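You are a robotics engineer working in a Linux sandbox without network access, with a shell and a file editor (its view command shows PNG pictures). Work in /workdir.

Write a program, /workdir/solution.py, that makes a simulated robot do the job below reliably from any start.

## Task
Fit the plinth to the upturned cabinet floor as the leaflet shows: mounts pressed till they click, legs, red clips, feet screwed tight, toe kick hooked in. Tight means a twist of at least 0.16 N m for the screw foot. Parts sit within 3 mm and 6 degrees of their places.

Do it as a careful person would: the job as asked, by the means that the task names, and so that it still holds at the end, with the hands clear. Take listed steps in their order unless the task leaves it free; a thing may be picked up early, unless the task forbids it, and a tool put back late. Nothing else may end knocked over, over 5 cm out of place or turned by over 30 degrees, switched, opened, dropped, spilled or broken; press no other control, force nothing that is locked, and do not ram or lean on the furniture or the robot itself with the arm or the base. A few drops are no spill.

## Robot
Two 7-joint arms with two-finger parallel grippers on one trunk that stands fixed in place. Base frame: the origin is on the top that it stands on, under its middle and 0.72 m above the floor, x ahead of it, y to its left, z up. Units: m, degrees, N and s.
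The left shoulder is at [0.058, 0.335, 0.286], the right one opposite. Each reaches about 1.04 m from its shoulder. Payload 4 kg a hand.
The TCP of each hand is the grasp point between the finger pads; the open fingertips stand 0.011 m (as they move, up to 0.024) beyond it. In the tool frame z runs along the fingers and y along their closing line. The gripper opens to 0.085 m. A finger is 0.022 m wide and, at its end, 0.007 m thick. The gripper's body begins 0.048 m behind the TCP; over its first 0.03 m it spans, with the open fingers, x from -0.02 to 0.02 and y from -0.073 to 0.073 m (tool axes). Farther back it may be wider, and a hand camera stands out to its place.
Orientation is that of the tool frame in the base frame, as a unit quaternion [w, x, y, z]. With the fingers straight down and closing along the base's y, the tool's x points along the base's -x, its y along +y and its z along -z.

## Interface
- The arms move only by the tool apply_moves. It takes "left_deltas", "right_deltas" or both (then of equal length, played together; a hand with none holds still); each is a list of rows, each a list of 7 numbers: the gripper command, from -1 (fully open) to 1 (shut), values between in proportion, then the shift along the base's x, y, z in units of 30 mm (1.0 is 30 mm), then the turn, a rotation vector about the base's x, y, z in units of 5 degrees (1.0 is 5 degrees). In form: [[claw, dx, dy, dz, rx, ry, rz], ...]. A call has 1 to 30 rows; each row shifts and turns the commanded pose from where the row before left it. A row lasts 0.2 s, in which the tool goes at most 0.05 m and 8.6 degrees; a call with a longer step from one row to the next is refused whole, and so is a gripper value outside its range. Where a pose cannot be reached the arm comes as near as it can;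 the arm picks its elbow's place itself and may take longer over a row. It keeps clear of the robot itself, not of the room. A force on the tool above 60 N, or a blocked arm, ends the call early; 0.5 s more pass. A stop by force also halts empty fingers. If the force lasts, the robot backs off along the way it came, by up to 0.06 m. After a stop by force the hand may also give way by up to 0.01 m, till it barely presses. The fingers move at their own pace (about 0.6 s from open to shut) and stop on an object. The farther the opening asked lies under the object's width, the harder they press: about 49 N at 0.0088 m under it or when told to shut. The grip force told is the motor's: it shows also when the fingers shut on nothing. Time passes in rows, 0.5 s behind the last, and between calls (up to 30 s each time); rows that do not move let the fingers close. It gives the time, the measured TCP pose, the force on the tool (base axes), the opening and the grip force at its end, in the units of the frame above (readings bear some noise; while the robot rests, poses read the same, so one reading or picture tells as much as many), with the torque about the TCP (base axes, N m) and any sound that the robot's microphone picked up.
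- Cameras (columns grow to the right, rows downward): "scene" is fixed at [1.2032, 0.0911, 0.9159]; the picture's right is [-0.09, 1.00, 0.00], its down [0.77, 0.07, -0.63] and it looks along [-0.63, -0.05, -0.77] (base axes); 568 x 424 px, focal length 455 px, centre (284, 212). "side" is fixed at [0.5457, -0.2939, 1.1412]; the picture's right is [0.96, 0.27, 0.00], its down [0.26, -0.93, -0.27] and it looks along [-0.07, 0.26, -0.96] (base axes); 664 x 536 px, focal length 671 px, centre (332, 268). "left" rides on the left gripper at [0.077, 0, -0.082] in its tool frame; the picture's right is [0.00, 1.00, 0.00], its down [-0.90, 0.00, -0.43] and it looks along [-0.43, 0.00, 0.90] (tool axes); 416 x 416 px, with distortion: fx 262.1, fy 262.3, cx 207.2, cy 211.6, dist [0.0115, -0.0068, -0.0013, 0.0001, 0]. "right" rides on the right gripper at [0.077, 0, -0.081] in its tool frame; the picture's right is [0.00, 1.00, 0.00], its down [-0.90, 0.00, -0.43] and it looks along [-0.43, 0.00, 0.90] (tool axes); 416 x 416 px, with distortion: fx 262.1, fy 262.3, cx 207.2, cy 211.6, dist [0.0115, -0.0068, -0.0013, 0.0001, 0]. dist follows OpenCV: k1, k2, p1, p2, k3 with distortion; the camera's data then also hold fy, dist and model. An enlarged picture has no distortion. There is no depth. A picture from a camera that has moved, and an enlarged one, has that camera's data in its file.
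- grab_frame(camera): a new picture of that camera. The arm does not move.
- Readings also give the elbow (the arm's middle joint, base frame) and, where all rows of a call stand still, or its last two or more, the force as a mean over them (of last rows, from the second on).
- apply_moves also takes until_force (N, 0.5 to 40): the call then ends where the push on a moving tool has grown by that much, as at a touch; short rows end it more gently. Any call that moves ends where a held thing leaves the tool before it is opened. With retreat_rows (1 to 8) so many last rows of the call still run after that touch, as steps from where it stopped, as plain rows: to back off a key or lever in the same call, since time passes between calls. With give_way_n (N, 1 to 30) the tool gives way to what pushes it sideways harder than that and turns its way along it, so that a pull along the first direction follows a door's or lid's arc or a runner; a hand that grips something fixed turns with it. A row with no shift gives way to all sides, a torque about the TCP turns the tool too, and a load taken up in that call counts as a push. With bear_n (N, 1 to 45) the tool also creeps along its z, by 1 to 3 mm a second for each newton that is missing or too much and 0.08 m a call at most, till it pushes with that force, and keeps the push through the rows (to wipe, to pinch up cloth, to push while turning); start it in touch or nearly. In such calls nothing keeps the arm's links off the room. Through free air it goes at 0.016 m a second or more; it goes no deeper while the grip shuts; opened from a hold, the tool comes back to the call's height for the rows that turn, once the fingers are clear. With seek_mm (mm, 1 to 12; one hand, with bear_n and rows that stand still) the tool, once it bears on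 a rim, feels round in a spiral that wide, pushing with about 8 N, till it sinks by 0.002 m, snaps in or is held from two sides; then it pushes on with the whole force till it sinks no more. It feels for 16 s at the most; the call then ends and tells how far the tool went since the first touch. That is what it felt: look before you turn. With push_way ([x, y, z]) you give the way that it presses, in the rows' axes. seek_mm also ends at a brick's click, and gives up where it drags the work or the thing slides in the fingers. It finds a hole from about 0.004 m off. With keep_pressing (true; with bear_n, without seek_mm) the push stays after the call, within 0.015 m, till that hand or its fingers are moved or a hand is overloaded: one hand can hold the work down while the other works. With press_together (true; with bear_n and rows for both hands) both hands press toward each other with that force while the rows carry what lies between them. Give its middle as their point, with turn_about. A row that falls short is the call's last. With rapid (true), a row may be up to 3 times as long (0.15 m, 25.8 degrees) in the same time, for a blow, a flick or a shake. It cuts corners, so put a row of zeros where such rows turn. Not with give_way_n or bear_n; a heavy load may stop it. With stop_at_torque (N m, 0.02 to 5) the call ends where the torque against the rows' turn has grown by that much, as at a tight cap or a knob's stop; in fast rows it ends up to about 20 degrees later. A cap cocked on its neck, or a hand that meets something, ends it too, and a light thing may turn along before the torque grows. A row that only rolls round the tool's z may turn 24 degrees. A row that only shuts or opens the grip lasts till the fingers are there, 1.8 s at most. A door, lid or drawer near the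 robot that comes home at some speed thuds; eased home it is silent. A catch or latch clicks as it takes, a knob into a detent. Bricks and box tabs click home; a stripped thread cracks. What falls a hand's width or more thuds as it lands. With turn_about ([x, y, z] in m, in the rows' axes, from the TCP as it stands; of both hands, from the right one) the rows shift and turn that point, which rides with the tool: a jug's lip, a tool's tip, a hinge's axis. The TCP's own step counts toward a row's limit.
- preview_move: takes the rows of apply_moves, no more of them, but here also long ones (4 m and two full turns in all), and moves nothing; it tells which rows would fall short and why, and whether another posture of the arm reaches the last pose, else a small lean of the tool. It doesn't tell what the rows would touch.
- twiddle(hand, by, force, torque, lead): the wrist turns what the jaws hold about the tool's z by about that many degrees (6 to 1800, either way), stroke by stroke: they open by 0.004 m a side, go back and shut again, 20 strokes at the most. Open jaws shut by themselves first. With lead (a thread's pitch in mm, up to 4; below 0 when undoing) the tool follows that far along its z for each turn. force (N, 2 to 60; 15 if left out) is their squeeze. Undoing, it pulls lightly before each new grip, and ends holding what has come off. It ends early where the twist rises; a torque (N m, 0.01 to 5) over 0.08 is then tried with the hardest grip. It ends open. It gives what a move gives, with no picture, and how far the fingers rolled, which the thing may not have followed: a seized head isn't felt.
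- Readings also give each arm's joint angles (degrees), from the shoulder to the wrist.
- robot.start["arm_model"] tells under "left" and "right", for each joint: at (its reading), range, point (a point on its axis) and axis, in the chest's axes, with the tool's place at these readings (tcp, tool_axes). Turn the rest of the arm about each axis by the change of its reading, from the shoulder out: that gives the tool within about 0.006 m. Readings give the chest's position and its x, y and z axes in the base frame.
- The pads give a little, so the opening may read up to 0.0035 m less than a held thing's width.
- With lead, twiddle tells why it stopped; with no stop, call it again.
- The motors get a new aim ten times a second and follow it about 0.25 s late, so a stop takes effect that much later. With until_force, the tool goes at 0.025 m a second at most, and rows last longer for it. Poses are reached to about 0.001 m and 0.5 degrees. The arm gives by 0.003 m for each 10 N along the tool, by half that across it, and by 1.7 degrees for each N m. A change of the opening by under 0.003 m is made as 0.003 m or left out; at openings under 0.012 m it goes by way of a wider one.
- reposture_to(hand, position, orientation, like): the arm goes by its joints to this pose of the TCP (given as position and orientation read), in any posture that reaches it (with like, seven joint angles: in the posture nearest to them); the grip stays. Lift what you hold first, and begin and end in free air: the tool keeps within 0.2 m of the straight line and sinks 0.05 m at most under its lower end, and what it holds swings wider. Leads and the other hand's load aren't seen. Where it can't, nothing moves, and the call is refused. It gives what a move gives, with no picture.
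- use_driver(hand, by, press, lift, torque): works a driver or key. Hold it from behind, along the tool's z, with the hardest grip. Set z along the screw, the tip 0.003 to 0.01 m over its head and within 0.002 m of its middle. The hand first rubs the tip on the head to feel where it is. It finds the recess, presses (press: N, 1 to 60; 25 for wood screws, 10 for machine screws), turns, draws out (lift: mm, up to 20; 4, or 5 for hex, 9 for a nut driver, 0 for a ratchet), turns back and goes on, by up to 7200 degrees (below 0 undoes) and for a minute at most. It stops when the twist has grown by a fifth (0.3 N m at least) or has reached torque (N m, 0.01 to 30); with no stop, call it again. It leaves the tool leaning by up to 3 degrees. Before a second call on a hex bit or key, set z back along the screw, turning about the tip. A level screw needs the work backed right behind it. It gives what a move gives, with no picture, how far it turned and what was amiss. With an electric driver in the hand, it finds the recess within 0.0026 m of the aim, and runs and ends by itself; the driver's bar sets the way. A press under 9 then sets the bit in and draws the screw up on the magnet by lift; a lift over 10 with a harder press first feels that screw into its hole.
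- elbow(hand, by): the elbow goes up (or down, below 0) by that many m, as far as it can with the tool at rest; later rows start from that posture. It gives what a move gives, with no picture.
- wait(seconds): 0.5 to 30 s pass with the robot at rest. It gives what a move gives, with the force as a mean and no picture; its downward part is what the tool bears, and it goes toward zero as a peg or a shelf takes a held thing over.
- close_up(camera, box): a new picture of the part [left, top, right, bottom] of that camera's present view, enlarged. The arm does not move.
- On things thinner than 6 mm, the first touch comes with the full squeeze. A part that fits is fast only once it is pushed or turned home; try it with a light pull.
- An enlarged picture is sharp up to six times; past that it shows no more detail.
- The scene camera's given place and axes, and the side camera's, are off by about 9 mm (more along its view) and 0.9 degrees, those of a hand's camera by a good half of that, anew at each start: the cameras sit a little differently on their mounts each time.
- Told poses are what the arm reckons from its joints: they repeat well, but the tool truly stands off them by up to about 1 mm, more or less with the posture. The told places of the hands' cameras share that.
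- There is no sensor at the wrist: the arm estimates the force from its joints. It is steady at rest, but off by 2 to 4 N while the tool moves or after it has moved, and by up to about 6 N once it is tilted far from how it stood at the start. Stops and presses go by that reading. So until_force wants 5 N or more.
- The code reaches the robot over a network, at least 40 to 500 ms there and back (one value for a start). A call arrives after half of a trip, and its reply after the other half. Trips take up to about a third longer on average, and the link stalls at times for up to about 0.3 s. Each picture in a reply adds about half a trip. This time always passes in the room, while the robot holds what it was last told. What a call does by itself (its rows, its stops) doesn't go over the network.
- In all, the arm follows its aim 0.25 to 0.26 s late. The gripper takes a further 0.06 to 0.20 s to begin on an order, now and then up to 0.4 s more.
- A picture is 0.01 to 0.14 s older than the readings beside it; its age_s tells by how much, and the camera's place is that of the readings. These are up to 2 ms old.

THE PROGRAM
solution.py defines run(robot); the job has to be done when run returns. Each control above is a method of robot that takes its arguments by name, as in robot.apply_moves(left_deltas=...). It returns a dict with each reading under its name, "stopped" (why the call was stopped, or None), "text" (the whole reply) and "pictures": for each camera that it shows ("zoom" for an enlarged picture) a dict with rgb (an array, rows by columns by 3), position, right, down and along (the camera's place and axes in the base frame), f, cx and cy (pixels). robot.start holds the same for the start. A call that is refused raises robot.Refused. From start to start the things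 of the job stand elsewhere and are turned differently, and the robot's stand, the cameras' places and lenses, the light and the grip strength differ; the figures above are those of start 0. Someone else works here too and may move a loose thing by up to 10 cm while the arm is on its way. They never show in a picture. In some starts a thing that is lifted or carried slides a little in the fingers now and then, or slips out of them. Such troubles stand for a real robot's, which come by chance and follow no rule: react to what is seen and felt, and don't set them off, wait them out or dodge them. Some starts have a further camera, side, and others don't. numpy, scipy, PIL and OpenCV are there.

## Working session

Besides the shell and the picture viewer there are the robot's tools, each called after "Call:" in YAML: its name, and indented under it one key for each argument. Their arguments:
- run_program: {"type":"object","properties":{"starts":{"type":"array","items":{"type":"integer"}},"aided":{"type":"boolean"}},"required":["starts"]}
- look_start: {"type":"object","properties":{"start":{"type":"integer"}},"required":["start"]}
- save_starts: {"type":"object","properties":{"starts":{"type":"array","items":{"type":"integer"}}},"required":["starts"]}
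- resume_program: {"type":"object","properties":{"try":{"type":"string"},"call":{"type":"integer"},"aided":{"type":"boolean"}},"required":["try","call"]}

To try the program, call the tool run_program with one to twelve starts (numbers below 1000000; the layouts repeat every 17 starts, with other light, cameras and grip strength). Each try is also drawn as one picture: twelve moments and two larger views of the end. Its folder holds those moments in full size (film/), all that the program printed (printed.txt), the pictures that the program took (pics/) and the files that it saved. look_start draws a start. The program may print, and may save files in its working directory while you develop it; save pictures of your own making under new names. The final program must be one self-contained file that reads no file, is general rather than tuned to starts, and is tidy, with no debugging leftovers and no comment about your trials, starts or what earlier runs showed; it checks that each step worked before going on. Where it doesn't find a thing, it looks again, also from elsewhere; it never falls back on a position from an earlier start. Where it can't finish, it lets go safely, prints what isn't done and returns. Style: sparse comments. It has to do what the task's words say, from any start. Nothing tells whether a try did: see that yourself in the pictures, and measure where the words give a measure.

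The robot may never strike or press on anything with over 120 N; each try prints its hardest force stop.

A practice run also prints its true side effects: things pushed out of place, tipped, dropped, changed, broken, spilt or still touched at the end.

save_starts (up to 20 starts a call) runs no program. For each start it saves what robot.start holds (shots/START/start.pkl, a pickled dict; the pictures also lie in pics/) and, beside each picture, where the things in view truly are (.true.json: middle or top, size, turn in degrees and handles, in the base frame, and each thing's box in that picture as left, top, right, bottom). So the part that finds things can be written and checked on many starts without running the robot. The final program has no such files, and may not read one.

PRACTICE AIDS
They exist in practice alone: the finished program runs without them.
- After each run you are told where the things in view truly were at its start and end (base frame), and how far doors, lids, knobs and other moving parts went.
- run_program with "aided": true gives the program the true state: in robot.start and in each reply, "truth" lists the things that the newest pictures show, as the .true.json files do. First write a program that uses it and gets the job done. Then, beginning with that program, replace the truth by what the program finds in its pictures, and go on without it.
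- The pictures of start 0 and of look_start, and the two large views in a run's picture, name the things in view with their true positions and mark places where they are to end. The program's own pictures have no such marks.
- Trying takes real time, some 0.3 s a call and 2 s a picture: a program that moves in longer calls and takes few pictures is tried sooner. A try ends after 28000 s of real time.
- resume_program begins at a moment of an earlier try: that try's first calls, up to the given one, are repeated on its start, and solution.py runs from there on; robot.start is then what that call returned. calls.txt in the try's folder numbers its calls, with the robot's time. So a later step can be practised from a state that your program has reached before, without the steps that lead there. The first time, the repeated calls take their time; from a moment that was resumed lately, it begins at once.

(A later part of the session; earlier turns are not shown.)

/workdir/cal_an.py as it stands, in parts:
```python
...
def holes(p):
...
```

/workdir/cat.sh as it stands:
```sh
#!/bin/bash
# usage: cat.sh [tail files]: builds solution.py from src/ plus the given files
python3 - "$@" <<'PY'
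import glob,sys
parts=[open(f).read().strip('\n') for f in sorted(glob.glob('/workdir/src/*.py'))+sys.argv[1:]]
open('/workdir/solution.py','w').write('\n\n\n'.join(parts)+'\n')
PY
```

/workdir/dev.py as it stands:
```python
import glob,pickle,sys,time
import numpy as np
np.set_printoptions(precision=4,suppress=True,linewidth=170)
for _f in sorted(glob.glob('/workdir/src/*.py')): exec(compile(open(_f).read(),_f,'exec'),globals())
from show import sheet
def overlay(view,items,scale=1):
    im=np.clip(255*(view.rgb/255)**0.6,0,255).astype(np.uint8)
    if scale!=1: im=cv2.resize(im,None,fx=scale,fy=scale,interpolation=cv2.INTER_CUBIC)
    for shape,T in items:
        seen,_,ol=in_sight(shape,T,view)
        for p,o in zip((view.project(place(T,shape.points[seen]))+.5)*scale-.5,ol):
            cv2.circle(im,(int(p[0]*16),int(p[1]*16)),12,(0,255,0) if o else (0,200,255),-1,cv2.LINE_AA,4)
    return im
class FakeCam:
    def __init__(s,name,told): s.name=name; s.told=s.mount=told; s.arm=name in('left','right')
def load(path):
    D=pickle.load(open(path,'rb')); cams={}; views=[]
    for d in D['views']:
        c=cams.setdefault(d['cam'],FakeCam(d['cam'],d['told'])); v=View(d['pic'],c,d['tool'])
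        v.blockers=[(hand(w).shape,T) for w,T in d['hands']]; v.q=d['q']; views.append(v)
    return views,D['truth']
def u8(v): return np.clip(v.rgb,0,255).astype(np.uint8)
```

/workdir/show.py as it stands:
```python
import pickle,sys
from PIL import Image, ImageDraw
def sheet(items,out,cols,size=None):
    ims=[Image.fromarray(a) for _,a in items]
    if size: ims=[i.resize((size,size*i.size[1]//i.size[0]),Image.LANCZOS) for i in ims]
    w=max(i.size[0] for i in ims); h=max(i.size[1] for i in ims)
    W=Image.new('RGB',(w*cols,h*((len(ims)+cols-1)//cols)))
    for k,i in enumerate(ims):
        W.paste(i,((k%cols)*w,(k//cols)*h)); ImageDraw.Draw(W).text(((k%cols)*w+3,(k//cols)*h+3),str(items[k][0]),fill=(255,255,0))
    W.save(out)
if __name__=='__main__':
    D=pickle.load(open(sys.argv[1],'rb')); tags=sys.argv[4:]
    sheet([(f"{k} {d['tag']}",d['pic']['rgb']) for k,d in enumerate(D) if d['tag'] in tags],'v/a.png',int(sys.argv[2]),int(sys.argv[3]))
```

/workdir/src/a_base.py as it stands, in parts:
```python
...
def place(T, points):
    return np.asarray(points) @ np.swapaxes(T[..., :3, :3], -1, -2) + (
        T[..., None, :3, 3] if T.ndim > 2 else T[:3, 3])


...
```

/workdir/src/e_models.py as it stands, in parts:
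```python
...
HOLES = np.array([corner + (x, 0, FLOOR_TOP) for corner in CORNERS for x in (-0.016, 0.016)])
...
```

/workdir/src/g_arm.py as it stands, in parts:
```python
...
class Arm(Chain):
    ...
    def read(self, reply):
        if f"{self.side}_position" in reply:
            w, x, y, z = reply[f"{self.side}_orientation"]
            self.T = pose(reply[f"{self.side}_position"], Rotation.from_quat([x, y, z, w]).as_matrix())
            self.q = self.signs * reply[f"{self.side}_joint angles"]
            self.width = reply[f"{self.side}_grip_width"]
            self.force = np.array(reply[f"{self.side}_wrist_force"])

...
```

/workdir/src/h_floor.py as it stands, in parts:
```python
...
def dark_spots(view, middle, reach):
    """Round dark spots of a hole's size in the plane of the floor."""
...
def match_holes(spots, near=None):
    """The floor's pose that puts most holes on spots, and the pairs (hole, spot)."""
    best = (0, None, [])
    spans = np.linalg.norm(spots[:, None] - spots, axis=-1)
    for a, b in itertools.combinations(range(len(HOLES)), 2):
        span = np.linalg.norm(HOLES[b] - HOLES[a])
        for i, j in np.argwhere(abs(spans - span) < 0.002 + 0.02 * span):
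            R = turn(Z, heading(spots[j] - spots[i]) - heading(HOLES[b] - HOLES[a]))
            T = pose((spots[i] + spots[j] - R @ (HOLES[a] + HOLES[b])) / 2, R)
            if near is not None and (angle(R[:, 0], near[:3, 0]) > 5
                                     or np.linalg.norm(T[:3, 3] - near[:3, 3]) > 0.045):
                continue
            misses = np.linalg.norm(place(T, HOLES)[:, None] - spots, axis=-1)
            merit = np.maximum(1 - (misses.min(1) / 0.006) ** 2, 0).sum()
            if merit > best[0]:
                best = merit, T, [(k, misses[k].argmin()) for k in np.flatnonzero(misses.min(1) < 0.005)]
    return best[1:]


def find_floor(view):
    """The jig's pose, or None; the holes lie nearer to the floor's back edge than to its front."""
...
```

View /workdir/v/a.png

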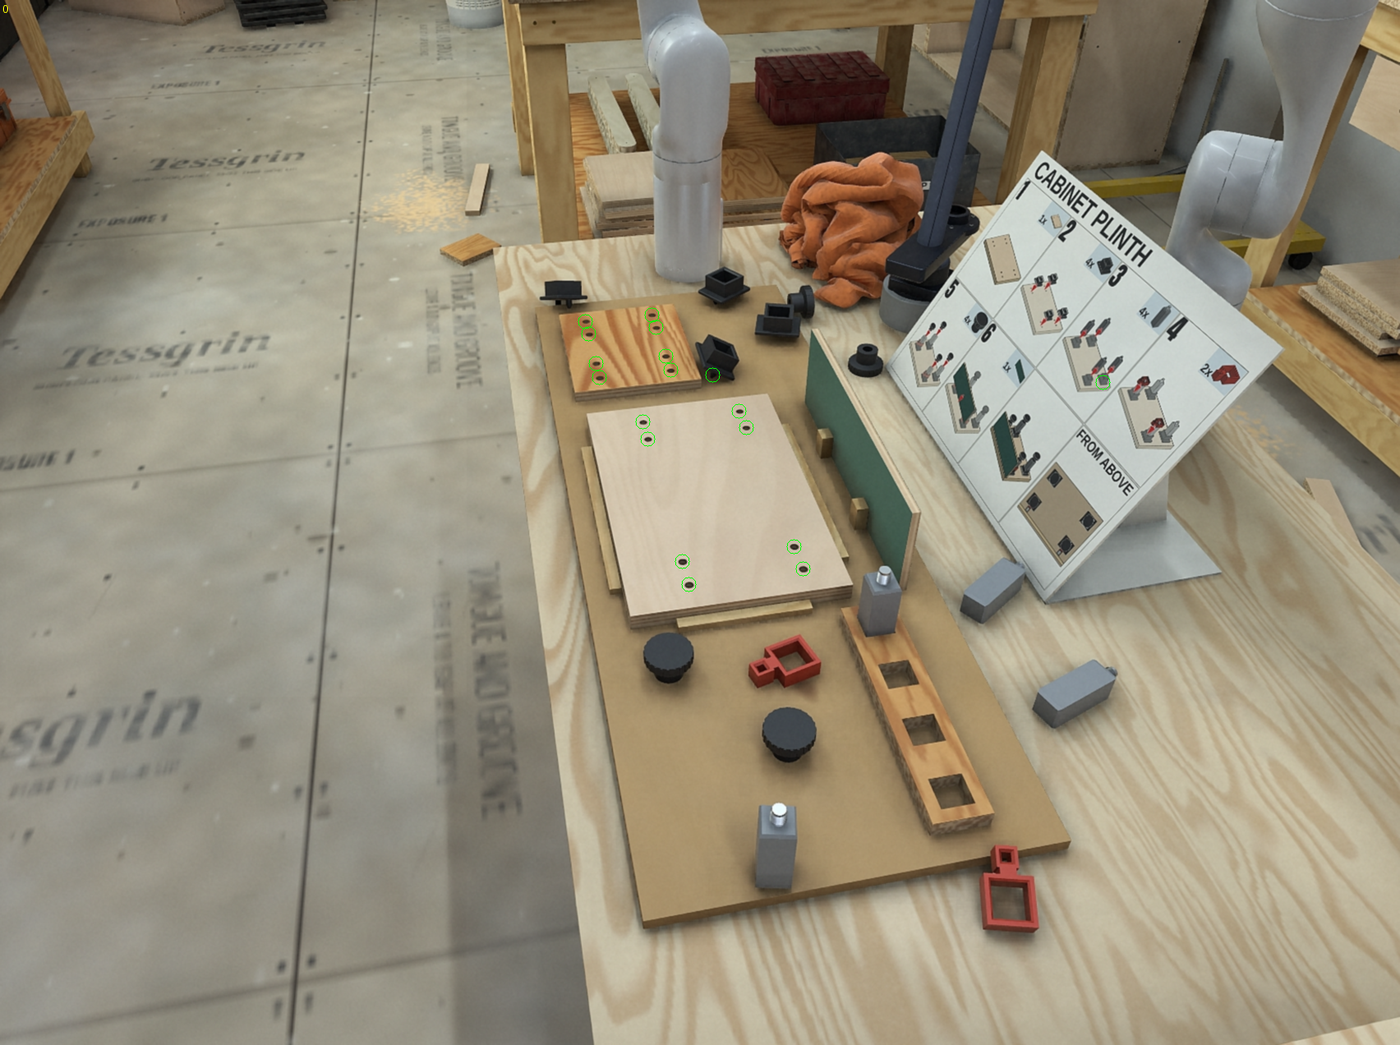

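```bash
cd /workdir && python3 - <<'EOF'
s=open('src/h_floor.py').read()
s=s.replace("abs(spans - span) < 0.002 + 0.02 * span","abs(spans - span) < 0.002 + 0.07 * span")
s=s.replace('''            misses = np.linalg.norm(place(T, HOLES)[:, None] - spots, axis=-1)
            merit = np.maximum(1 - (misses.min(1) / 0.006) ** 2, 0).sum()
            if merit > best[0]:
                best = merit, T, [(k, misses[k].argmin()) for k in np.flatnonzero(misses.min(1) < 0.005)]''','''            holes = spots[i] + (HOLES - HOLES[a]) @ R.T * spans[i, j] / span
            misses = np.linalg.norm(holes[:, None] - spots, axis=-1)
            merit = np.maximum(1 - (misses.min(1) / 0.008) ** 2, 0).sum()
            if merit > best[0]:
                best = merit, T, [(k, misses[k].argmin()) for k in np.flatnonzero(misses.min(1) < 0.007)]''')
open('src/h_floor.py','w').write(s)
EOF
cat > t4.py <<'EOF'
from dev import *
vs,tr=load('runs/011_start9/survey.pkl'); v=vs[0]
sp=dark_spots(v,(.55,0),.55); T,p=match_holes(sp); print(T,p,(place(T,HOLES)-sp[[j for _,j in p]])*1e3, find_floor(v))
EOF
python3 t4.py; ./cat.sh exp7.py
```

```text
[[-0.7145  0.6996  0.      0.4425]
 [-0.6996 -0.7145  0.      0.0004]
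 [ 0.      0.      1.      0.    ]
 [ 0.      0.      0.      1.    ]] [(np.int64(0), np.int64(16)), (np.int64(1), np.int64(15)), (np.int64(2), np.int64(12)), (np.int64(3), np.int64(11)), (np.int64(4), np.int64(14)), (np.int64(5), np.int64(13)), (np.int64(6), np.int64(10)), (np.int64(7), np.int64(8))] [[-5.5407 -5.6506  0.    ]
 [-4.2308 -4.8074  0.    ]
 [ 5.2711  1.6026 -0.    ]
 [ 7.028   2.7856 -0.    ]
 [-7.028  -2.7856  0.    ]
 [-5.815  -1.8982  0.    ]
 [ 3.3991  5.1176  0.    ]
 [ 5.0592  6.4612  0.    ]] [[ 0.7145 -0.6996  0.      0.4565]
 [ 0.6996  0.7145  0.     -0.0139]
 [ 0.      0.      1.      0.    ]
 [ 0.      0.      0.      1.    ]]
```

Call:
run_program:
  starts: [0,1,2,3,4,5,6,7,8,9,10,11]
  aided: true

```text
start 0: the program ran to its end; ended at 98 s after 108 calls; force stops 0; side effects: none; picture: runs/012_start0/film.png
truly, at the start (base frame, m): square plinth leg middle [0.569, 0.216, 0.056], turned 45.0 degrees; square plinth leg middle [0.736, 0.465, 0.013], turned 59.0 degrees; square plinth leg middle [0.826, 0.198, 0.056], turned 126.0 degrees; square plinth leg middle [0.653, 0.126, 0.056], turned 151.0 degrees; toe kick clip middle [0.834, 0.321, 0.008], turned -22.0 degrees; toe kick clip middle [0.754, 0.386, 0.016], turned 130.0 degrees; toe kick middle [0.383, 0.105, 0.063], turned 45.0 degrees; leg mount middle [0.18, -0.298, 0.032], turned 133.0 degrees; leg mount middle [0.235, -0.38, 0.023], turned -154.0 degrees; leg mount middle [0.247, -0.255, 0.034], turned 45.0 degrees; leg mount middle [0.113, -0.116, 0.023], turned 169.0 degrees; screw foot middle [0.107, -0.231, 0.028], turned 160.0 degrees; screw foot middle [0.214, -0.098, 0.028], turned 173.0 degrees; screw foot middle [0.73, 0.209, 0.028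], turned 102.0 degrees; screw foot middle [0.832, 0.101, 0.014], turned -74.0 degrees; plinth leaflet middle [0.265, 0.266, 0.133], turned 44.0 degrees
truly, at the end (base frame, m): square plinth leg middle [0.569, 0.216, 0.056], turned 45.0 degrees; square plinth leg middle [0.736, 0.465, 0.013], turned 59.0 degrees; square plinth leg middle [0.826, 0.198, 0.056], turned 126.0 degrees; square plinth leg middle [0.653, 0.126, 0.056], turned 151.0 degrees; toe kick clip middle [0.834, 0.321, 0.008], turned -22.0 degrees; toe kick clip middle [0.754, 0.386, 0.016], turned 130.0 degrees; toe kick middle [0.383, 0.105, 0.063], turned 45.0 degrees; leg mount middle [0.18, -0.298, 0.032], turned 133.0 degrees; leg mount middle [0.235, -0.38, 0.023], turned -154.0 degrees; leg mount middle [0.247, -0.255, 0.034], turned 45.0 degrees; leg mount middle [0.113, -0.116, 0.023], turned 169.0 degrees; screw foot middle [0.107, -0.231, 0.028], turned 160.0 degrees; screw foot middle [0.214, -0.098, 0.028], turned 173.0 degrees; screw foot middle [0.73, 0.209, 0.028], turned 102.0 degrees; screw foot middle [0.832, 0.101, 0.014], turned -74.0 degrees; upturned cabinet floor middle [0.499, -0.011, 0.023], turned 45.0 degrees

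start 1: the program ran to its end; ended at 87 s after 107 calls; force stops 0; side effects: none; picture: runs/012_start1/film.png
truly, at the start (base frame, m): square plinth leg middle [0.569, 0.216, 0.056], turned 45.0 degrees; square plinth leg middle [0.831, 0.21, 0.056], turned -26.0 degrees; square plinth leg middle [0.754, 0.426, 0.013], turned 132.0 degrees; square plinth leg middle [0.651, 0.401, 0.056], turned -65.0 degrees; toe kick clip middle [0.759, 0.031, 0.015], turned -54.0 degrees; toe kick clip middle [0.548, 0.285, 0.022], turned 21.0 degrees; toe kick middle [0.353, 0.125, 0.049], turned -134.0 degrees; leg mount middle [0.143, -0.069, 0.019], turned 117.0 degrees; leg mount middle [0.409, -0.192, 0.03], turned 152.0 degrees; leg mount middle [0.175, -0.279, 0.032], turned 131.0 degrees; leg mount middle [0.318, -0.184, 0.034], turned 45.0 degrees; screw foot middle [0.182, -0.003, 0.014], turned -56.0 degrees; screw foot middle [0.184, -0.184, 0.028], turned -130.0 degrees; screw foot middle [0.679, 0.245, 0.028], turned -58.0 degrees; screw foot middle [0.689, 0.088, 0.028], turned 118.0 degrees; plinth leaflet middle [0.206, 0.235, 0.133], turned 47.0 degrees
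truly, at the end (base frame, m): square plinth leg middle [0.569, 0.216, 0.056], turned 45.0 degrees; square plinth leg middle [0.831, 0.21, 0.056], turned -26.0 degrees; square plinth leg middle [0.754, 0.426, 0.013], turned 132.0 degrees; square plinth leg middle [0.651, 0.401, 0.056], turned -65.0 degrees; toe kick clip middle [0.759, 0.031, 0.015], turned -54.0 degrees; toe kick clip middle [0.548, 0.285, 0.022], turned 21.0 degrees; toe kick middle [0.353, 0.125, 0.049], turned -134.0 degrees; leg mount middle [0.143, -0.069, 0.019], turned 117.0 degrees; leg mount middle [0.409, -0.192, 0.03], turned 152.0 degrees; leg mount middle [0.175, -0.279, 0.032], turned 131.0 degrees; leg mount middle [0.318, -0.184, 0.034], turned 45.0 degrees; screw foot middle [0.182, -0.003, 0.014], turned -56.0 degrees; screw foot middle [0.184, -0.184, 0.028], turned -130.0 degrees; screw foot middle [0.679, 0.245, 0.028], turned -58.0 degrees; screw foot middle [0.689, 0.088, 0.028], turned 118.0 degrees; upturned cabinet floor middle [0.499, -0.011, 0.023], turned 45.0 degrees

start 2: the program ran to its end; ended at 126 s after 105 calls; force stops 0; side effects: none; picture: runs/012_start2/film.png
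truly, at the start (base frame, m): square plinth leg middle [0.569, 0.216, 0.056], turned 45.0 degrees; square plinth leg middle [0.646, 0.148, 0.056], turned 155.0 degrees; square plinth leg middle [0.83, 0.205, 0.056], turned 55.0 degrees; square plinth leg middle [0.549, 0.402, 0.013], turned -136.0 degrees; toe kick clip middle [0.526, 0.278, 0.022], turned 57.0 degrees; toe kick clip middle [0.631, 0.387, 0.022], turned -14.0 degrees; toe kick middle [0.383, 0.105, 0.063], turned 45.0 degrees; leg mount middle [0.141, -0.255, 0.032], turned -98.0 degrees; leg mount middle [0.443, -0.219, 0.03], turned 144.0 degrees; leg mount middle [0.192, -0.329, 0.024], turned 56.0 degrees; leg mount middle [0.276, -0.135, 0.032], turned 60.0 degrees; screw foot middle [0.117, -0.158, 0.028], turned -139.0 degrees; screw foot middle [0.161, -0.095, 0.028], turned 100.0 degrees; screw foot middle [0.7, 0.219, 0.028], turned 45.0 degrees; screw foot middle [0.817, 0.081, 0.014], turned -93.0 degrees; plinth leaflet middle [0.219, 0.208, 0.133], turned 39.0 degrees
truly, at the end (base frame, m): square plinth leg middle [0.569, 0.216, 0.056], turned 45.0 degrees; square plinth leg middle [0.646, 0.148, 0.056], turned 155.0 degrees; square plinth leg middle [0.83, 0.205, 0.056], turned 55.0 degrees; square plinth leg middle [0.549, 0.402, 0.013], turned -136.0 degrees; toe kick clip middle [0.526, 0.278, 0.022], turned 57.0 degrees; toe kick clip middle [0.631, 0.387, 0.022], turned -14.0 degrees; toe kick middle [0.383, 0.105, 0.063], turned 45.0 degrees; leg mount middle [0.141, -0.255, 0.032], turned -98.0 degrees; leg mount middle [0.443, -0.219, 0.03], turned 144.0 degrees; leg mount middle [0.192, -0.329, 0.024], turned 56.0 degrees; leg mount middle [0.276, -0.135, 0.032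], turned 60.0 degrees; screw foot middle [0.117, -0.158, 0.028], turned -139.0 degrees; screw foot middle [0.161, -0.095, 0.028], turned 100.0 degrees; screw foot middle [0.7, 0.219, 0.028], turned 45.0 degrees; screw foot middle [0.817, 0.081, 0.014], turned -93.0 degrees; upturned cabinet floor middle [0.499, -0.011, 0.023], turned 45.0 degrees

start 3: the program ran to its end; ended at 150 s after 104 calls; force stops 0; side effects: none; picture: runs/012_start3/film.png
truly, at the start (base frame, m): square plinth leg middle [0.569, 0.216, 0.056], turned 45.0 degrees; square plinth leg middle [0.631, 0.365, 0.056], turned 130.0 degrees; square plinth leg middle [0.531, 0.355, 0.013], turned -113.0 degrees; square plinth leg middle [0.668, 0.397, 0.056], turned -98.0 degrees; toe kick clip middle [0.768, 0.038, 0.016], turned -12.0 degrees; toe kick clip middle [0.757, 0.157, 0.022], turned 104.0 degrees; toe kick middle [0.383, 0.105, 0.063], turned 45.0 degrees; leg mount middle [0.114, -0.251, 0.024], turned 52.0 degrees; leg mount middle [0.074, -0.157, 0.023], turned 118.0 degrees; leg mount middle [0.188, -0.022, 0.016], turned -142.0 degrees; leg mount middle [0.175, -0.292, 0.032], turned -59.0 degrees; screw foot middle [0.267, -0.111, 0.028], turned -165.0 degrees; screw foot middle [0.174, -0.429, 0.014], turned 19.0 degrees; screw foot middle [0.7, 0.219, 0.028], turned 45.0 degrees; screw foot middle [0.812, 0.231, 0.028], turned 138.0 degrees; upturned cabinet floor middle [0.499, -0.011, 0.023], turned 45.0 degrees
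truly, at the end (base frame, m): square plinth leg middle [0.569, 0.216, 0.056], turned 45.0 degrees; square plinth leg middle [0.631, 0.365, 0.056], turned 130.0 degrees; square plinth leg middle [0.531, 0.355, 0.013], turned -113.0 degrees; square plinth leg middle [0.668, 0.397, 0.056], turned -98.0 degrees; toe kick clip middle [0.768, 0.038, 0.016], turned -12.0 degrees; toe kick clip middle [0.757, 0.157, 0.022], turned 104.0 degrees; toe kick middle [0.383, 0.105, 0.063], turned 45.0 degrees; leg mount middle [0.114, -0.251, 0.024], turned 52.0 degrees; leg mount middle [0.074, -0.157, 0.023], turned 118.0 degrees; leg mount middle [0.188, -0.022, 0.016], turned -142.0 degrees; leg mount middle [0.175, -0.292, 0.032], turned -59.0 degrees; screw foot middle [0.267, -0.111, 0.028], turned -165.0 degrees; screw foot middle [0.174, -0.429, 0.014], turned 19.0 degrees; screw foot middle [0.7, 0.219, 0.028], turned 45.0 degrees; screw foot middle [0.812, 0.231, 0.028], turned 138.0 degrees; upturned cabinet floor middle [0.499, -0.011, 0.023], turned 45.0 degrees

start 4: the program ran to its end; ended at 103 s after 104 calls; force stops 0; side effects: none; picture: runs/012_start4/film.png
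truly, at the start (base frame, m): square plinth leg middle [0.569, 0.216, 0.056], turned 45.0 degrees; square plinth leg middle [0.612, 0.194, 0.056], turned 43.0 degrees; square plinth leg middle [0.57, 0.422, 0.013], turned -31.0 degrees; square plinth leg middle [0.535, 0.324, 0.042], turned 46.0 degrees; toe kick clip middle [0.754, 0.167, 0.022], turned -2.0 degrees; toe kick clip middle [0.844, 0.326, 0.008], turned 147.0 degrees; toe kick middle [0.383, 0.105, 0.063], turned 45.0 degrees; leg mount middle [0.232, -0.35, 0.03], turned 66.0 degrees; leg mount middle [0.284, -0.113, 0.03], turned -176.0 degrees; leg mount middle [0.247, -0.255, 0.034], turned 45.0 degrees; leg mount middle [0.145, -0.125, 0.032], turned -11.0 degrees; screw foot middle [0.115, -0.226, 0.028], turned -24.0 degrees; screw foot middle [0.228, -0.06, 0.028], turned 54.0 degrees; screw foot middle [0.716, 0.233, 0.028], turned -58.0 degrees; screw foot middle [0.825, 0.206, 0.028], turned 165.0 degrees; upturned cabinet floor middle [0.499, -0.011, 0.023], turned 45.0 degrees
truly, at the end (base frame, m): square plinth leg middle [0.569, 0.216, 0.056], turned 45.0 degrees; square plinth leg middle [0.612, 0.194, 0.056], turned 43.0 degrees; square plinth leg middle [0.57, 0.422, 0.013], turned -31.0 degrees; square plinth leg middle [0.535, 0.324, 0.042], turned 46.0 degrees; toe kick clip middle [0.754, 0.167, 0.022], turned -2.0 degrees; toe kick clip middle [0.844, 0.326, 0.008], turned 147.0 degrees; toe kick middle [0.383, 0.105, 0.063], turned 45.0 degrees; leg mount middle [0.232, -0.35, 0.03], turned 66.0 degrees; leg mount middle [0.284, -0.113, 0.03], turned -176.0 degrees; leg mount middle [0.247, -0.255, 0.034], turned 45.0 degrees; leg mount middle [0.145, -0.125, 0.032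], turned -11.0 degrees; screw foot middle [0.115, -0.226, 0.028], turned -24.0 degrees; screw foot middle [0.228, -0.06, 0.028], turned 54.0 degrees; screw foot middle [0.716, 0.233, 0.028], turned -58.0 degrees; screw foot middle [0.825, 0.206, 0.028], turned 165.0 degrees; plinth jig board middle [0.481, 0.007, 0.021], turned 45.0 degrees

start 5: the program ran to its end; ended at 77 s after 104 calls; force stops 0; side effects: none; picture: runs/012_start5/film.png
truly, at the start (base frame, m): square plinth leg middle [0.569, 0.216, 0.056], turned 45.0 degrees; square plinth leg middle [0.457, 0.24, 0.042], turned 116.0 degrees; square plinth leg middle [0.675, 0.385, 0.056], turned 40.0 degrees; square plinth leg middle [0.621, 0.185, 0.056], turned 139.0 degrees; toe kick clip middle [0.708, 0.076, 0.022], turned -119.0 degrees; toe kick clip middle [0.651, 0.127, 0.022], turned -71.0 degrees; toe kick middle [0.383, 0.105, 0.063], turned 45.0 degrees; leg mount middle [0.153, -0.265, 0.032], turned -134.0 degrees; leg mount middle [0.378, -0.244, 0.034], turned 45.0 degrees; leg mount middle [0.148, -0.088, 0.023], turned 89.0 degrees; leg mount middle [0.318, -0.184, 0.034], turned 45.0 degrees; screw foot middle [0.083, -0.179, 0.028], turned -176.0 degrees; screw foot middle [0.207, -0.305, 0.028], turned -7.0 degrees; screw foot middle [0.725, 0.2, 0.028], turned -153.0 degrees; screw foot middle [0.521, 0.377, 0.014], turned -143.0 degrees; plinth leaflet middle [0.228, 0.239, 0.133], turned 39.0 degrees
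truly, at the end (base frame, m): square plinth leg middle [0.569, 0.216, 0.056], turned 45.0 degrees; square plinth leg middle [0.457, 0.24, 0.042], turned 116.0 degrees; square plinth leg middle [0.675, 0.385, 0.056], turned 40.0 degrees; square plinth leg middle [0.621, 0.185, 0.056], turned 139.0 degrees; toe kick clip middle [0.708, 0.076, 0.022], turned -119.0 degrees; toe kick clip middle [0.651, 0.127, 0.022], turned -71.0 degrees; toe kick middle [0.383, 0.105, 0.063], turned 45.0 degrees; leg mount middle [0.153, -0.265, 0.032], turned -134.0 degrees; leg mount middle [0.378, -0.244, 0.034], turned 45.0 degrees; leg mount middle [0.148, -0.088, 0.023], turned 89.0 degrees; leg mount middle [0.318, -0.184, 0.034], turned 45.0 degrees; screw foot middle [0.083, -0.179, 0.028], turned -176.0 degrees; screw foot middle [0.207, -0.305, 0.028], turned -7.0 degrees; screw foot middle [0.725, 0.2, 0.028], turned -153.0 degrees; screw foot middle [0.521, 0.377, 0.014], turned -143.0 degrees; upturned cabinet floor middle [0.499, -0.011, 0.023], turned 45.0 degrees

start 6: the program ran to its end; ended at 108 s after 106 calls; force stops 0; side effects: none; picture: runs/012_start6/film.png
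truly, at the start (base frame, m): square plinth leg middle [0.569, 0.216, 0.056], turned 45.0 degrees; square plinth leg middle [0.713, 0.162, 0.056], turned 33.0 degrees; square plinth leg middle [0.669, 0.129, 0.056], turned 97.0 degrees; square plinth leg middle [0.636, 0.395, 0.056], turned -132.0 degrees; toe kick clip middle [0.558, 0.311, 0.022], turned -54.0 degrees; toe kick clip middle [0.843, 0.234, 0.022], turned -31.0 degrees; toe kick middle [0.383, 0.105, 0.063], turned 45.0 degrees; leg mount middle [0.257, -0.376, 0.032], turned 94.0 degrees; leg mount middle [0.378, -0.244, 0.034], turned 45.0 degrees; leg mount middle [0.206, -0.206, 0.03], turned -136.0 degrees; leg mount middle [0.318, -0.184, 0.034], turned 45.0 degrees; screw foot middle [0.066, -0.069, 0.014], turned -57.0 degrees; screw foot middle [0.245, -0.081, 0.028], turned -61.0 degrees; screw foot middle [0.69, 0.229, 0.028], turned 108.0 degrees; screw foot middle [0.468, 0.305, 0.014], turned 120.0 degrees; plinth leaflet middle [0.222, 0.245, 0.133], turned 47.0 degrees
truly, at the end (base frame, m): square plinth leg middle [0.569, 0.216, 0.056], turned 45.0 degrees; square plinth leg middle [0.713, 0.162, 0.056], turned 33.0 degrees; square plinth leg middle [0.669, 0.129, 0.056], turned 97.0 degrees; square plinth leg middle [0.636, 0.395, 0.056], turned -132.0 degrees; toe kick clip middle [0.558, 0.311, 0.022], turned -54.0 degrees; toe kick clip middle [0.843, 0.234, 0.022], turned -31.0 degrees; toe kick middle [0.383, 0.105, 0.063], turned 45.0 degrees; leg mount middle [0.257, -0.376, 0.032], turned 94.0 degrees; leg mount middle [0.378, -0.244, 0.034], turned 45.0 degrees; leg mount middle [0.206, -0.206, 0.03], turned -136.0 degrees; leg mount middle [0.318, -0.184, 0.034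], turned 45.0 degrees; screw foot middle [0.066, -0.069, 0.014], turned -57.0 degrees; screw foot middle [0.245, -0.081, 0.028], turned -61.0 degrees; screw foot middle [0.69, 0.229, 0.028], turned 108.0 degrees; screw foot middle [0.468, 0.305, 0.014], turned 120.0 degrees; upturned cabinet floor middle [0.499, -0.011, 0.023], turned 45.0 degrees

start 7: the program ran to its end; ended at 141 s after 104 calls; force stops 0; side effects: none; picture: runs/012_start7/film.png
truly, at the start (base frame, m): square plinth leg middle [0.45, 0.255, 0.056], turned 90.0 degrees; square plinth leg middle [0.726, 0.397, 0.042], turned -137.0 degrees; square plinth leg middle [0.403, 0.336, 0.056], turned -56.0 degrees; square plinth leg middle [0.294, 0.302, 0.013], turned -95.0 degrees; toe kick clip middle [0.383, 0.404, 0.022], turned 29.0 degrees; toe kick clip middle [0.665, 0.338, 0.022], turned -28.0 degrees; toe kick middle [0.396, 0.045, 0.063], turned 90.0 degrees; leg mount middle [0.508, -0.383, 0.03], turned 121.0 degrees; leg mount middle [0.64, -0.205, 0.034], turned 90.0 degrees; leg mount middle [0.406, -0.358, 0.032], turned -8.0 degrees; leg mount middle [0.499, -0.173, 0.03], turned 118.0 degrees; screw foot middle [0.633, -0.389, 0.028], turned -1.0 degrees; screw foot middle [0.385, -0.153, 0.028], turned -9.0 degrees; screw foot middle [0.505, 0.392, 0.028], turned -179.0 degrees; screw foot middle [0.585, 0.546, 0.014], turned -164.0 degrees; plinth jig board middle [0.535, 0.045, 0.021], turned 90.0 degrees
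truly, at the end (base frame, m): square plinth leg middle [0.45, 0.255, 0.056], turned 90.0 degrees; square plinth leg middle [0.726, 0.397, 0.042], turned -137.0 degrees; square plinth leg middle [0.403, 0.336, 0.056], turned -56.0 degrees; square plinth leg middle [0.294, 0.302, 0.013], turned -95.0 degrees; toe kick clip middle [0.383, 0.404, 0.022], turned 29.0 degrees; toe kick clip middle [0.665, 0.338, 0.022], turned -28.0 degrees; toe kick middle [0.396, 0.045, 0.063], turned 90.0 degrees; leg mount middle [0.508, -0.383, 0.03], turned 121.0 degrees; leg mount middle [0.64, -0.205, 0.034], turned 90.0 degrees; leg mount middle [0.406, -0.358, 0.032], turned -8.0 degrees; leg mount middle [0.499, -0.173, 0.03], turned 118.0 degrees; screw foot middle [0.633, -0.389, 0.028], turned -1.0 degrees; screw foot middle [0.385, -0.153, 0.028], turned -9.0 degrees; screw foot middle [0.505, 0.392, 0.028], turned -179.0 degrees; screw foot middle [0.585, 0.546, 0.014], turned -164.0 degrees; upturned cabinet floor middle [0.56, 0.045, 0.023], turned 90.0 degrees

start 8: the program ran to its end; ended at 82 s after 104 calls; force stops 0; side effects: none; picture: runs/012_start8/film.png
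truly, at the start (base frame, m): square plinth leg middle [0.45, 0.255, 0.056], turned 90.0 degrees; square plinth leg middle [0.333, 0.344, 0.042], turned -165.0 degrees; square plinth leg middle [0.395, 0.341, 0.056], turned -137.0 degrees; square plinth leg middle [0.494, 0.275, 0.056], turned -147.0 degrees; toe kick clip middle [0.689, 0.269, 0.022], turned -89.0 degrees; toe kick clip middle [0.649, 0.436, 0.022], turned 6.0 degrees; toe kick middle [0.396, 0.045, 0.063], turned 90.0 degrees; leg mount middle [0.351, -0.248, 0.023], turned -157.0 degrees; leg mount middle [0.64, -0.205, 0.034], turned 90.0 degrees; leg mount middle [0.495, -0.381, 0.032], turned -167.0 degrees; leg mount middle [0.634, -0.405, 0.024], turned -123.0 degrees; screw foot middle [0.395, -0.365, 0.028], turned -111.0 degrees; screw foot middle [0.464, -0.183, 0.028], turned 110.0 degrees; screw foot middle [0.576, 0.328, 0.028], turned -164.0 degrees; screw foot middle [0.654, 0.354, 0.028], turned 32.0 degrees; upturned cabinet floor middle [0.56, 0.045, 0.023], turned 90.0 degrees
truly, at the end (base frame, m): square plinth leg middle [0.45, 0.255, 0.056], turned 90.0 degrees; square plinth leg middle [0.333, 0.344, 0.042], turned -165.0 degrees; square plinth leg middle [0.395, 0.341, 0.056], turned -137.0 degrees; square plinth leg middle [0.494, 0.275, 0.056], turned -147.0 degrees; toe kick clip middle [0.689, 0.269, 0.022], turned -89.0 degrees; toe kick clip middle [0.649, 0.436, 0.022], turned 6.0 degrees; toe kick middle [0.396, 0.045, 0.063], turned 90.0 degrees; leg mount middle [0.351, -0.248, 0.023], turned -157.0 degrees; leg mount middle [0.64, -0.205, 0.034], turned 90.0 degrees; leg mount middle [0.495, -0.381, 0.032], turned -167.0 degrees; leg mount middle [0.634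, -0.405, 0.024], turned -123.0 degrees; screw foot middle [0.395, -0.365, 0.028], turned -111.0 degrees; screw foot middle [0.464, -0.183, 0.028], turned 110.0 degrees; screw foot middle [0.576, 0.328, 0.028], turned -164.0 degrees; screw foot middle [0.654, 0.354, 0.028], turned 32.0 degrees; upturned cabinet floor middle [0.56, 0.045, 0.023], turned 90.0 degrees

start 9: the program ran to its end; ended at 90 s after 105 calls; force stops 0; side effects: none; picture: runs/012_start9/film.png
truly, at the start (base frame, m): square plinth leg middle [0.569, 0.216, 0.056], turned 45.0 degrees; square plinth leg middle [0.825, 0.26, 0.056], turned 31.0 degrees; square plinth leg middle [0.527, 0.392, 0.013], turned -115.0 degrees; square plinth leg middle [0.445, 0.285, 0.013], turned 78.0 degrees; toe kick clip middle [0.652, 0.167, 0.022], turned 60.0 degrees; toe kick clip middle [0.741, 0.408, 0.015], turned -61.0 degrees; toe kick middle [0.383, 0.105, 0.063], turned 45.0 degrees; leg mount middle [0.281, -0.14, 0.03], turned 44.0 degrees; leg mount middle [0.169, -0.118, 0.032], turned 117.0 degrees; leg mount middle [0.253, -0.398, 0.023], turned 71.0 degrees; leg mount middle [0.13, -0.223, 0.032], turned -12.0 degrees; screw foot middle [0.09, -0.13, 0.021], turned -135.0 degrees; screw foot middle [0.154, 0.001, 0.014], turned 177.0 degrees; screw foot middle [0.722, 0.213, 0.028], turned -100.0 degrees; screw foot middle [0.708, 0.086, 0.028], turned 138.0 degrees; plinth leaflet middle [0.217, 0.241, 0.133], turned 47.0 degrees
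truly, at the end (base frame, m): square plinth leg middle [0.569, 0.216, 0.056], turned 45.0 degrees; square plinth leg middle [0.825, 0.26, 0.056], turned 31.0 degrees; square plinth leg middle [0.527, 0.392, 0.013], turned -115.0 degrees; square plinth leg middle [0.445, 0.285, 0.013], turned 78.0 degrees; toe kick clip middle [0.652, 0.167, 0.022], turned 60.0 degrees; toe kick clip middle [0.741, 0.408, 0.015], turned -61.0 degrees; toe kick middle [0.383, 0.105, 0.063], turned 45.0 degrees; leg mount middle [0.281, -0.14, 0.03], turned 44.0 degrees; leg mount middle [0.169, -0.118, 0.032], turned 117.0 degrees; leg mount middle [0.253, -0.398, 0.023], turned 71.0 degrees; leg mount middle [0.13, -0.223, 0.032], turned -12.0 degrees; screw foot middle [0.09, -0.13, 0.021], turned -135.0 degrees; screw foot middle [0.154, 0.001, 0.014], turned 177.0 degrees; screw foot middle [0.722, 0.213, 0.028], turned -100.0 degrees; screw foot middle [0.708, 0.086, 0.028], turned 138.0 degrees; upturned cabinet floor middle [0.499, -0.011, 0.023], turned 45.0 degrees

start 10: the program ran to its end; ended at 90 s after 104 calls; force stops 0; side effects: none; picture: runs/012_start10/film.png
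truly, at the start (base frame, m): square plinth leg middle [0.569, 0.216, 0.056], turned 45.0 degrees; square plinth leg middle [0.543, 0.25, 0.056], turned -49.0 degrees; square plinth leg middle [0.839, 0.314, 0.042], turned 63.0 degrees; square plinth leg middle [0.652, 0.181, 0.056], turned 53.0 degrees; toe kick clip middle [0.827, 0.228, 0.022], turned 67.0 degrees; toe kick clip middle [0.643, 0.396, 0.022], turned -120.0 degrees; toe kick middle [0.383, 0.105, 0.063], turned 45.0 degrees; leg mount middle [0.112, -0.133, 0.032], turned 31.0 degrees; leg mount middle [0.378, -0.244, 0.034], turned 45.0 degrees; leg mount middle [0.15, -0.061, 0.019], turned -41.0 degrees; leg mount middle [0.198, -0.151, 0.032], turned 133.0 degrees; screw foot middle [0.138, -0.393, 0.014], turned -21.0 degrees; screw foot middle [0.26, -0.366, 0.028], turned 46.0 degrees; screw foot middle [0.723, 0.29, 0.028], turned -120.0 degrees; screw foot middle [0.733, 0.428, 0.014], turned 112.0 degrees; plinth leaflet middle [0.263, 0.239, 0.133], turned 44.0 degrees
truly, at the end (base frame, m): square plinth leg middle [0.569, 0.216, 0.056], turned 45.0 degrees; square plinth leg middle [0.543, 0.25, 0.056], turned -49.0 degrees; square plinth leg middle [0.839, 0.314, 0.042], turned 63.0 degrees; square plinth leg middle [0.652, 0.181, 0.056], turned 53.0 degrees; toe kick clip middle [0.827, 0.228, 0.022], turned 67.0 degrees; toe kick clip middle [0.643, 0.396, 0.022], turned -120.0 degrees; toe kick middle [0.383, 0.105, 0.063], turned 45.0 degrees; leg mount middle [0.112, -0.133, 0.032], turned 31.0 degrees; leg mount middle [0.378, -0.244, 0.034], turned 45.0 degrees; leg mount middle [0.15, -0.061, 0.019], turned -41.0 degrees; leg mount middle [0.198, -0.151, 0.032],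 turned 133.0 degrees; screw foot middle [0.138, -0.393, 0.014], turned -21.0 degrees; screw foot middle [0.26, -0.366, 0.028], turned 46.0 degrees; screw foot middle [0.723, 0.29, 0.028], turned -120.0 degrees; screw foot middle [0.733, 0.428, 0.014], turned 112.0 degrees; upturned cabinet floor middle [0.499, -0.011, 0.023], turned 45.0 degrees

start 11: the program ran to its end; ended at 85 s after 105 calls; force stops 0; side effects: none; picture: runs/012_start11/film.png
truly, at the start (base frame, m): square plinth leg middle [0.45, 0.255, 0.056], turned 90.0 degrees; square plinth leg middle [0.507, 0.294, 0.056], turned -37.0 degrees; square plinth leg middle [0.573, 0.257, 0.056], turned -33.0 degrees; square plinth leg middle [0.729, 0.326, 0.042], turned 105.0 degrees; toe kick clip middle [0.654, 0.347, 0.022], turned 131.0 degrees; toe kick clip middle [0.624, 0.489, 0.021], turned -3.0 degrees; toe kick middle [0.396, 0.045, 0.063], turned 90.0 degrees; leg mount middle [0.401, -0.343, 0.032], turned 123.0 degrees; leg mount middle [0.573, -0.148, 0.03], turned 2.0 degrees; leg mount middle [0.555, -0.305, 0.034], turned 90.0 degrees; leg mount middle [0.387, -0.226, 0.032], turned 87.0 degrees; screw foot middle [0.452, -0.198, 0.028], turned -158.0 degrees; screw foot middle [0.532, -0.386, 0.028], turned 118.0 degrees; screw foot middle [0.54, 0.35, 0.028], turned 90.0 degrees; screw foot middle [0.473, 0.515, 0.014], turned -28.0 degrees; plinth leaflet middle [0.202, 0.054, 0.133], turned 92.0 degrees
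truly, at the end (base frame, m): square plinth leg middle [0.45, 0.255, 0.056], turned 90.0 degrees; square plinth leg middle [0.507, 0.294, 0.056], turned -37.0 degrees; square plinth leg middle [0.573, 0.257, 0.056], turned -33.0 degrees; square plinth leg middle [0.729, 0.326, 0.042], turned 105.0 degrees; toe kick clip middle [0.654, 0.347, 0.022], turned 131.0 degrees; toe kick clip middle [0.624, 0.489, 0.021], turned -3.0 degrees; toe kick middle [0.396, 0.045, 0.063], turned 90.0 degrees; leg mount middle [0.401, -0.343, 0.032], turned 123.0 degrees; leg mount middle [0.573, -0.148, 0.03], turned 2.0 degrees; leg mount middle [0.555, -0.305, 0.034], turned 90.0 degrees; leg mount middle [0.387, -0.226, 0.032], turned 87.0 degrees; screw foot middle [0.452, -0.198, 0.028], turned -158.0 degrees; screw foot middle [0.532, -0.386, 0.028], turned 118.0 degrees; screw foot middle [0.54, 0.35, 0.028], turned 90.0 degrees; screw foot middle [0.473, 0.515, 0.014], turned -28.0 degrees; upturned cabinet floor middle [0.56, 0.045, 0.023], turned 90.0 degrees
```

```bash
cd /workdir; for d in $(ls -d runs/012*); do echo $d $(grep -c . $d/log.txt) $(tail -4 $d/log.txt | head -2 | cut -c1-120); grep -v 'None {}' $d/log.txt | grep -v '^view\|^cal\|^jig\|^\['; done
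```

```text
runs/012_start0 43 cal [0.5111 0.1745 0.3735] [-20. 9. -1. 104. -15. 48. -46.] jig [ 0.4986 -0.0102 0. ] 45.01948500994686 [8, 0, 4, 8, 8, 8, 0, 6, 4, 8, 8]
runs/012_start1 42 cal [0.6301 0.0836 0.3732] [-10. 37. -22. 59. -2. 86. -30.] jig [ 0.4982 -0.0095 0. ] 45.01223355277777 [8, 4, 0, 4, 8, 8, 0, 7, 4, 8, 8]
runs/012_start10 39 cal [0.3204 0.007 0.3734] [ 21. 11. -70. 110. 20. 45. 65.] jig [ 0.4988 -0.0106 0. ] 44.99099535920691 [8, 4, 0, 8, 8, 8, 0, 7, 4, 8, 8]
runs/012_start11 40 cal [ 0.4325 -0.1635 0.3171] [-59. 40. -1. 63. 28. 85. 29.] jig [ 0.5604 0.0448 -0. ] 89.91988488476655 [8, 4, 4, 8, 8, 8, 0, 7, 0, 8, 8]
runs/012_start2 40 cal [ 0.466 -0.1729 0.3736] [-55. 41. -1. 49. 14. 96. 7.] jig [ 0.4979 -0.0107 0. ] 44.99691826697916 [8, 0, 4, 0, 8, 8, 0, 6, 4, 8, 8]
runs/012_start3 39 cal [ 0.4833 -0.1881 0.3729] [-61. 46. 18. 40. 2. 99. 14.] jig [ 0.498 -0.0103 0. ] 45.052853903742744 [8, 0, 4, 8, 8, 8, 6, 4, 0, 8, 8]
runs/012_start4 39 cal [ 0.2546 -0.133 0.3173] [-52. 25. -32. 92. 44. 74. 26.] jig [ 0.4988 -0.0103 0. ] 45.02832412288828 [8, 0, 4, 4, 8, 8, 4, 0, 7, 8, 8]
runs/012_start5 39 cal [ 0.3878 -0.1639 0.3734] [-64. 28. -2. 76. 25. 76. -8.] jig [ 0.4993 -0.0104 -0. ] 44.9041114524276 [8, 0, 4, 4, 8, 8, 0, 7, 4, 8, 8]
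runs/012_start6 41 cal [ 0.3931 -0.1611 0.3745] [-64. 28. -1. 75. 24. 76. -7.] jig [ 0.4984 -0.0116 0. ] 44.97856862126833 [8, 0, 4, 8, 8, 8, 4, 8, 4, 8, 8]
runs/012_start7 39 cal [0.6223 0.1077 0.4068] [-24. 27. 1. 68. -4. 76. -23.] jig [0.5593 0.0443 0. ] 89.93111487711707 [8, 4, 8, 8, 8, 8, 0, 8, 7, 8, 8]
runs/012_start8 39 cal [0.4065 0.2668 0.317 ] [ -5. 8. -2. 110. -27. 49. -111.] jig [0.5603 0.0447 0. ] 89.96038700803061 [8, 4, 4, 8, 8, 8, 4, 8, 0, 8, 8]
runs/012_start9 40 cal [0.5939 0.0837 0.3741] [-22. 30. 1. 68. -15. 83. -21.] jig [ 0.4982 -0.0101 -0. ] 45.04793862601107 [8, 4, 0, 6, 8, 4, 6, 0, 4, 8, 7]
```

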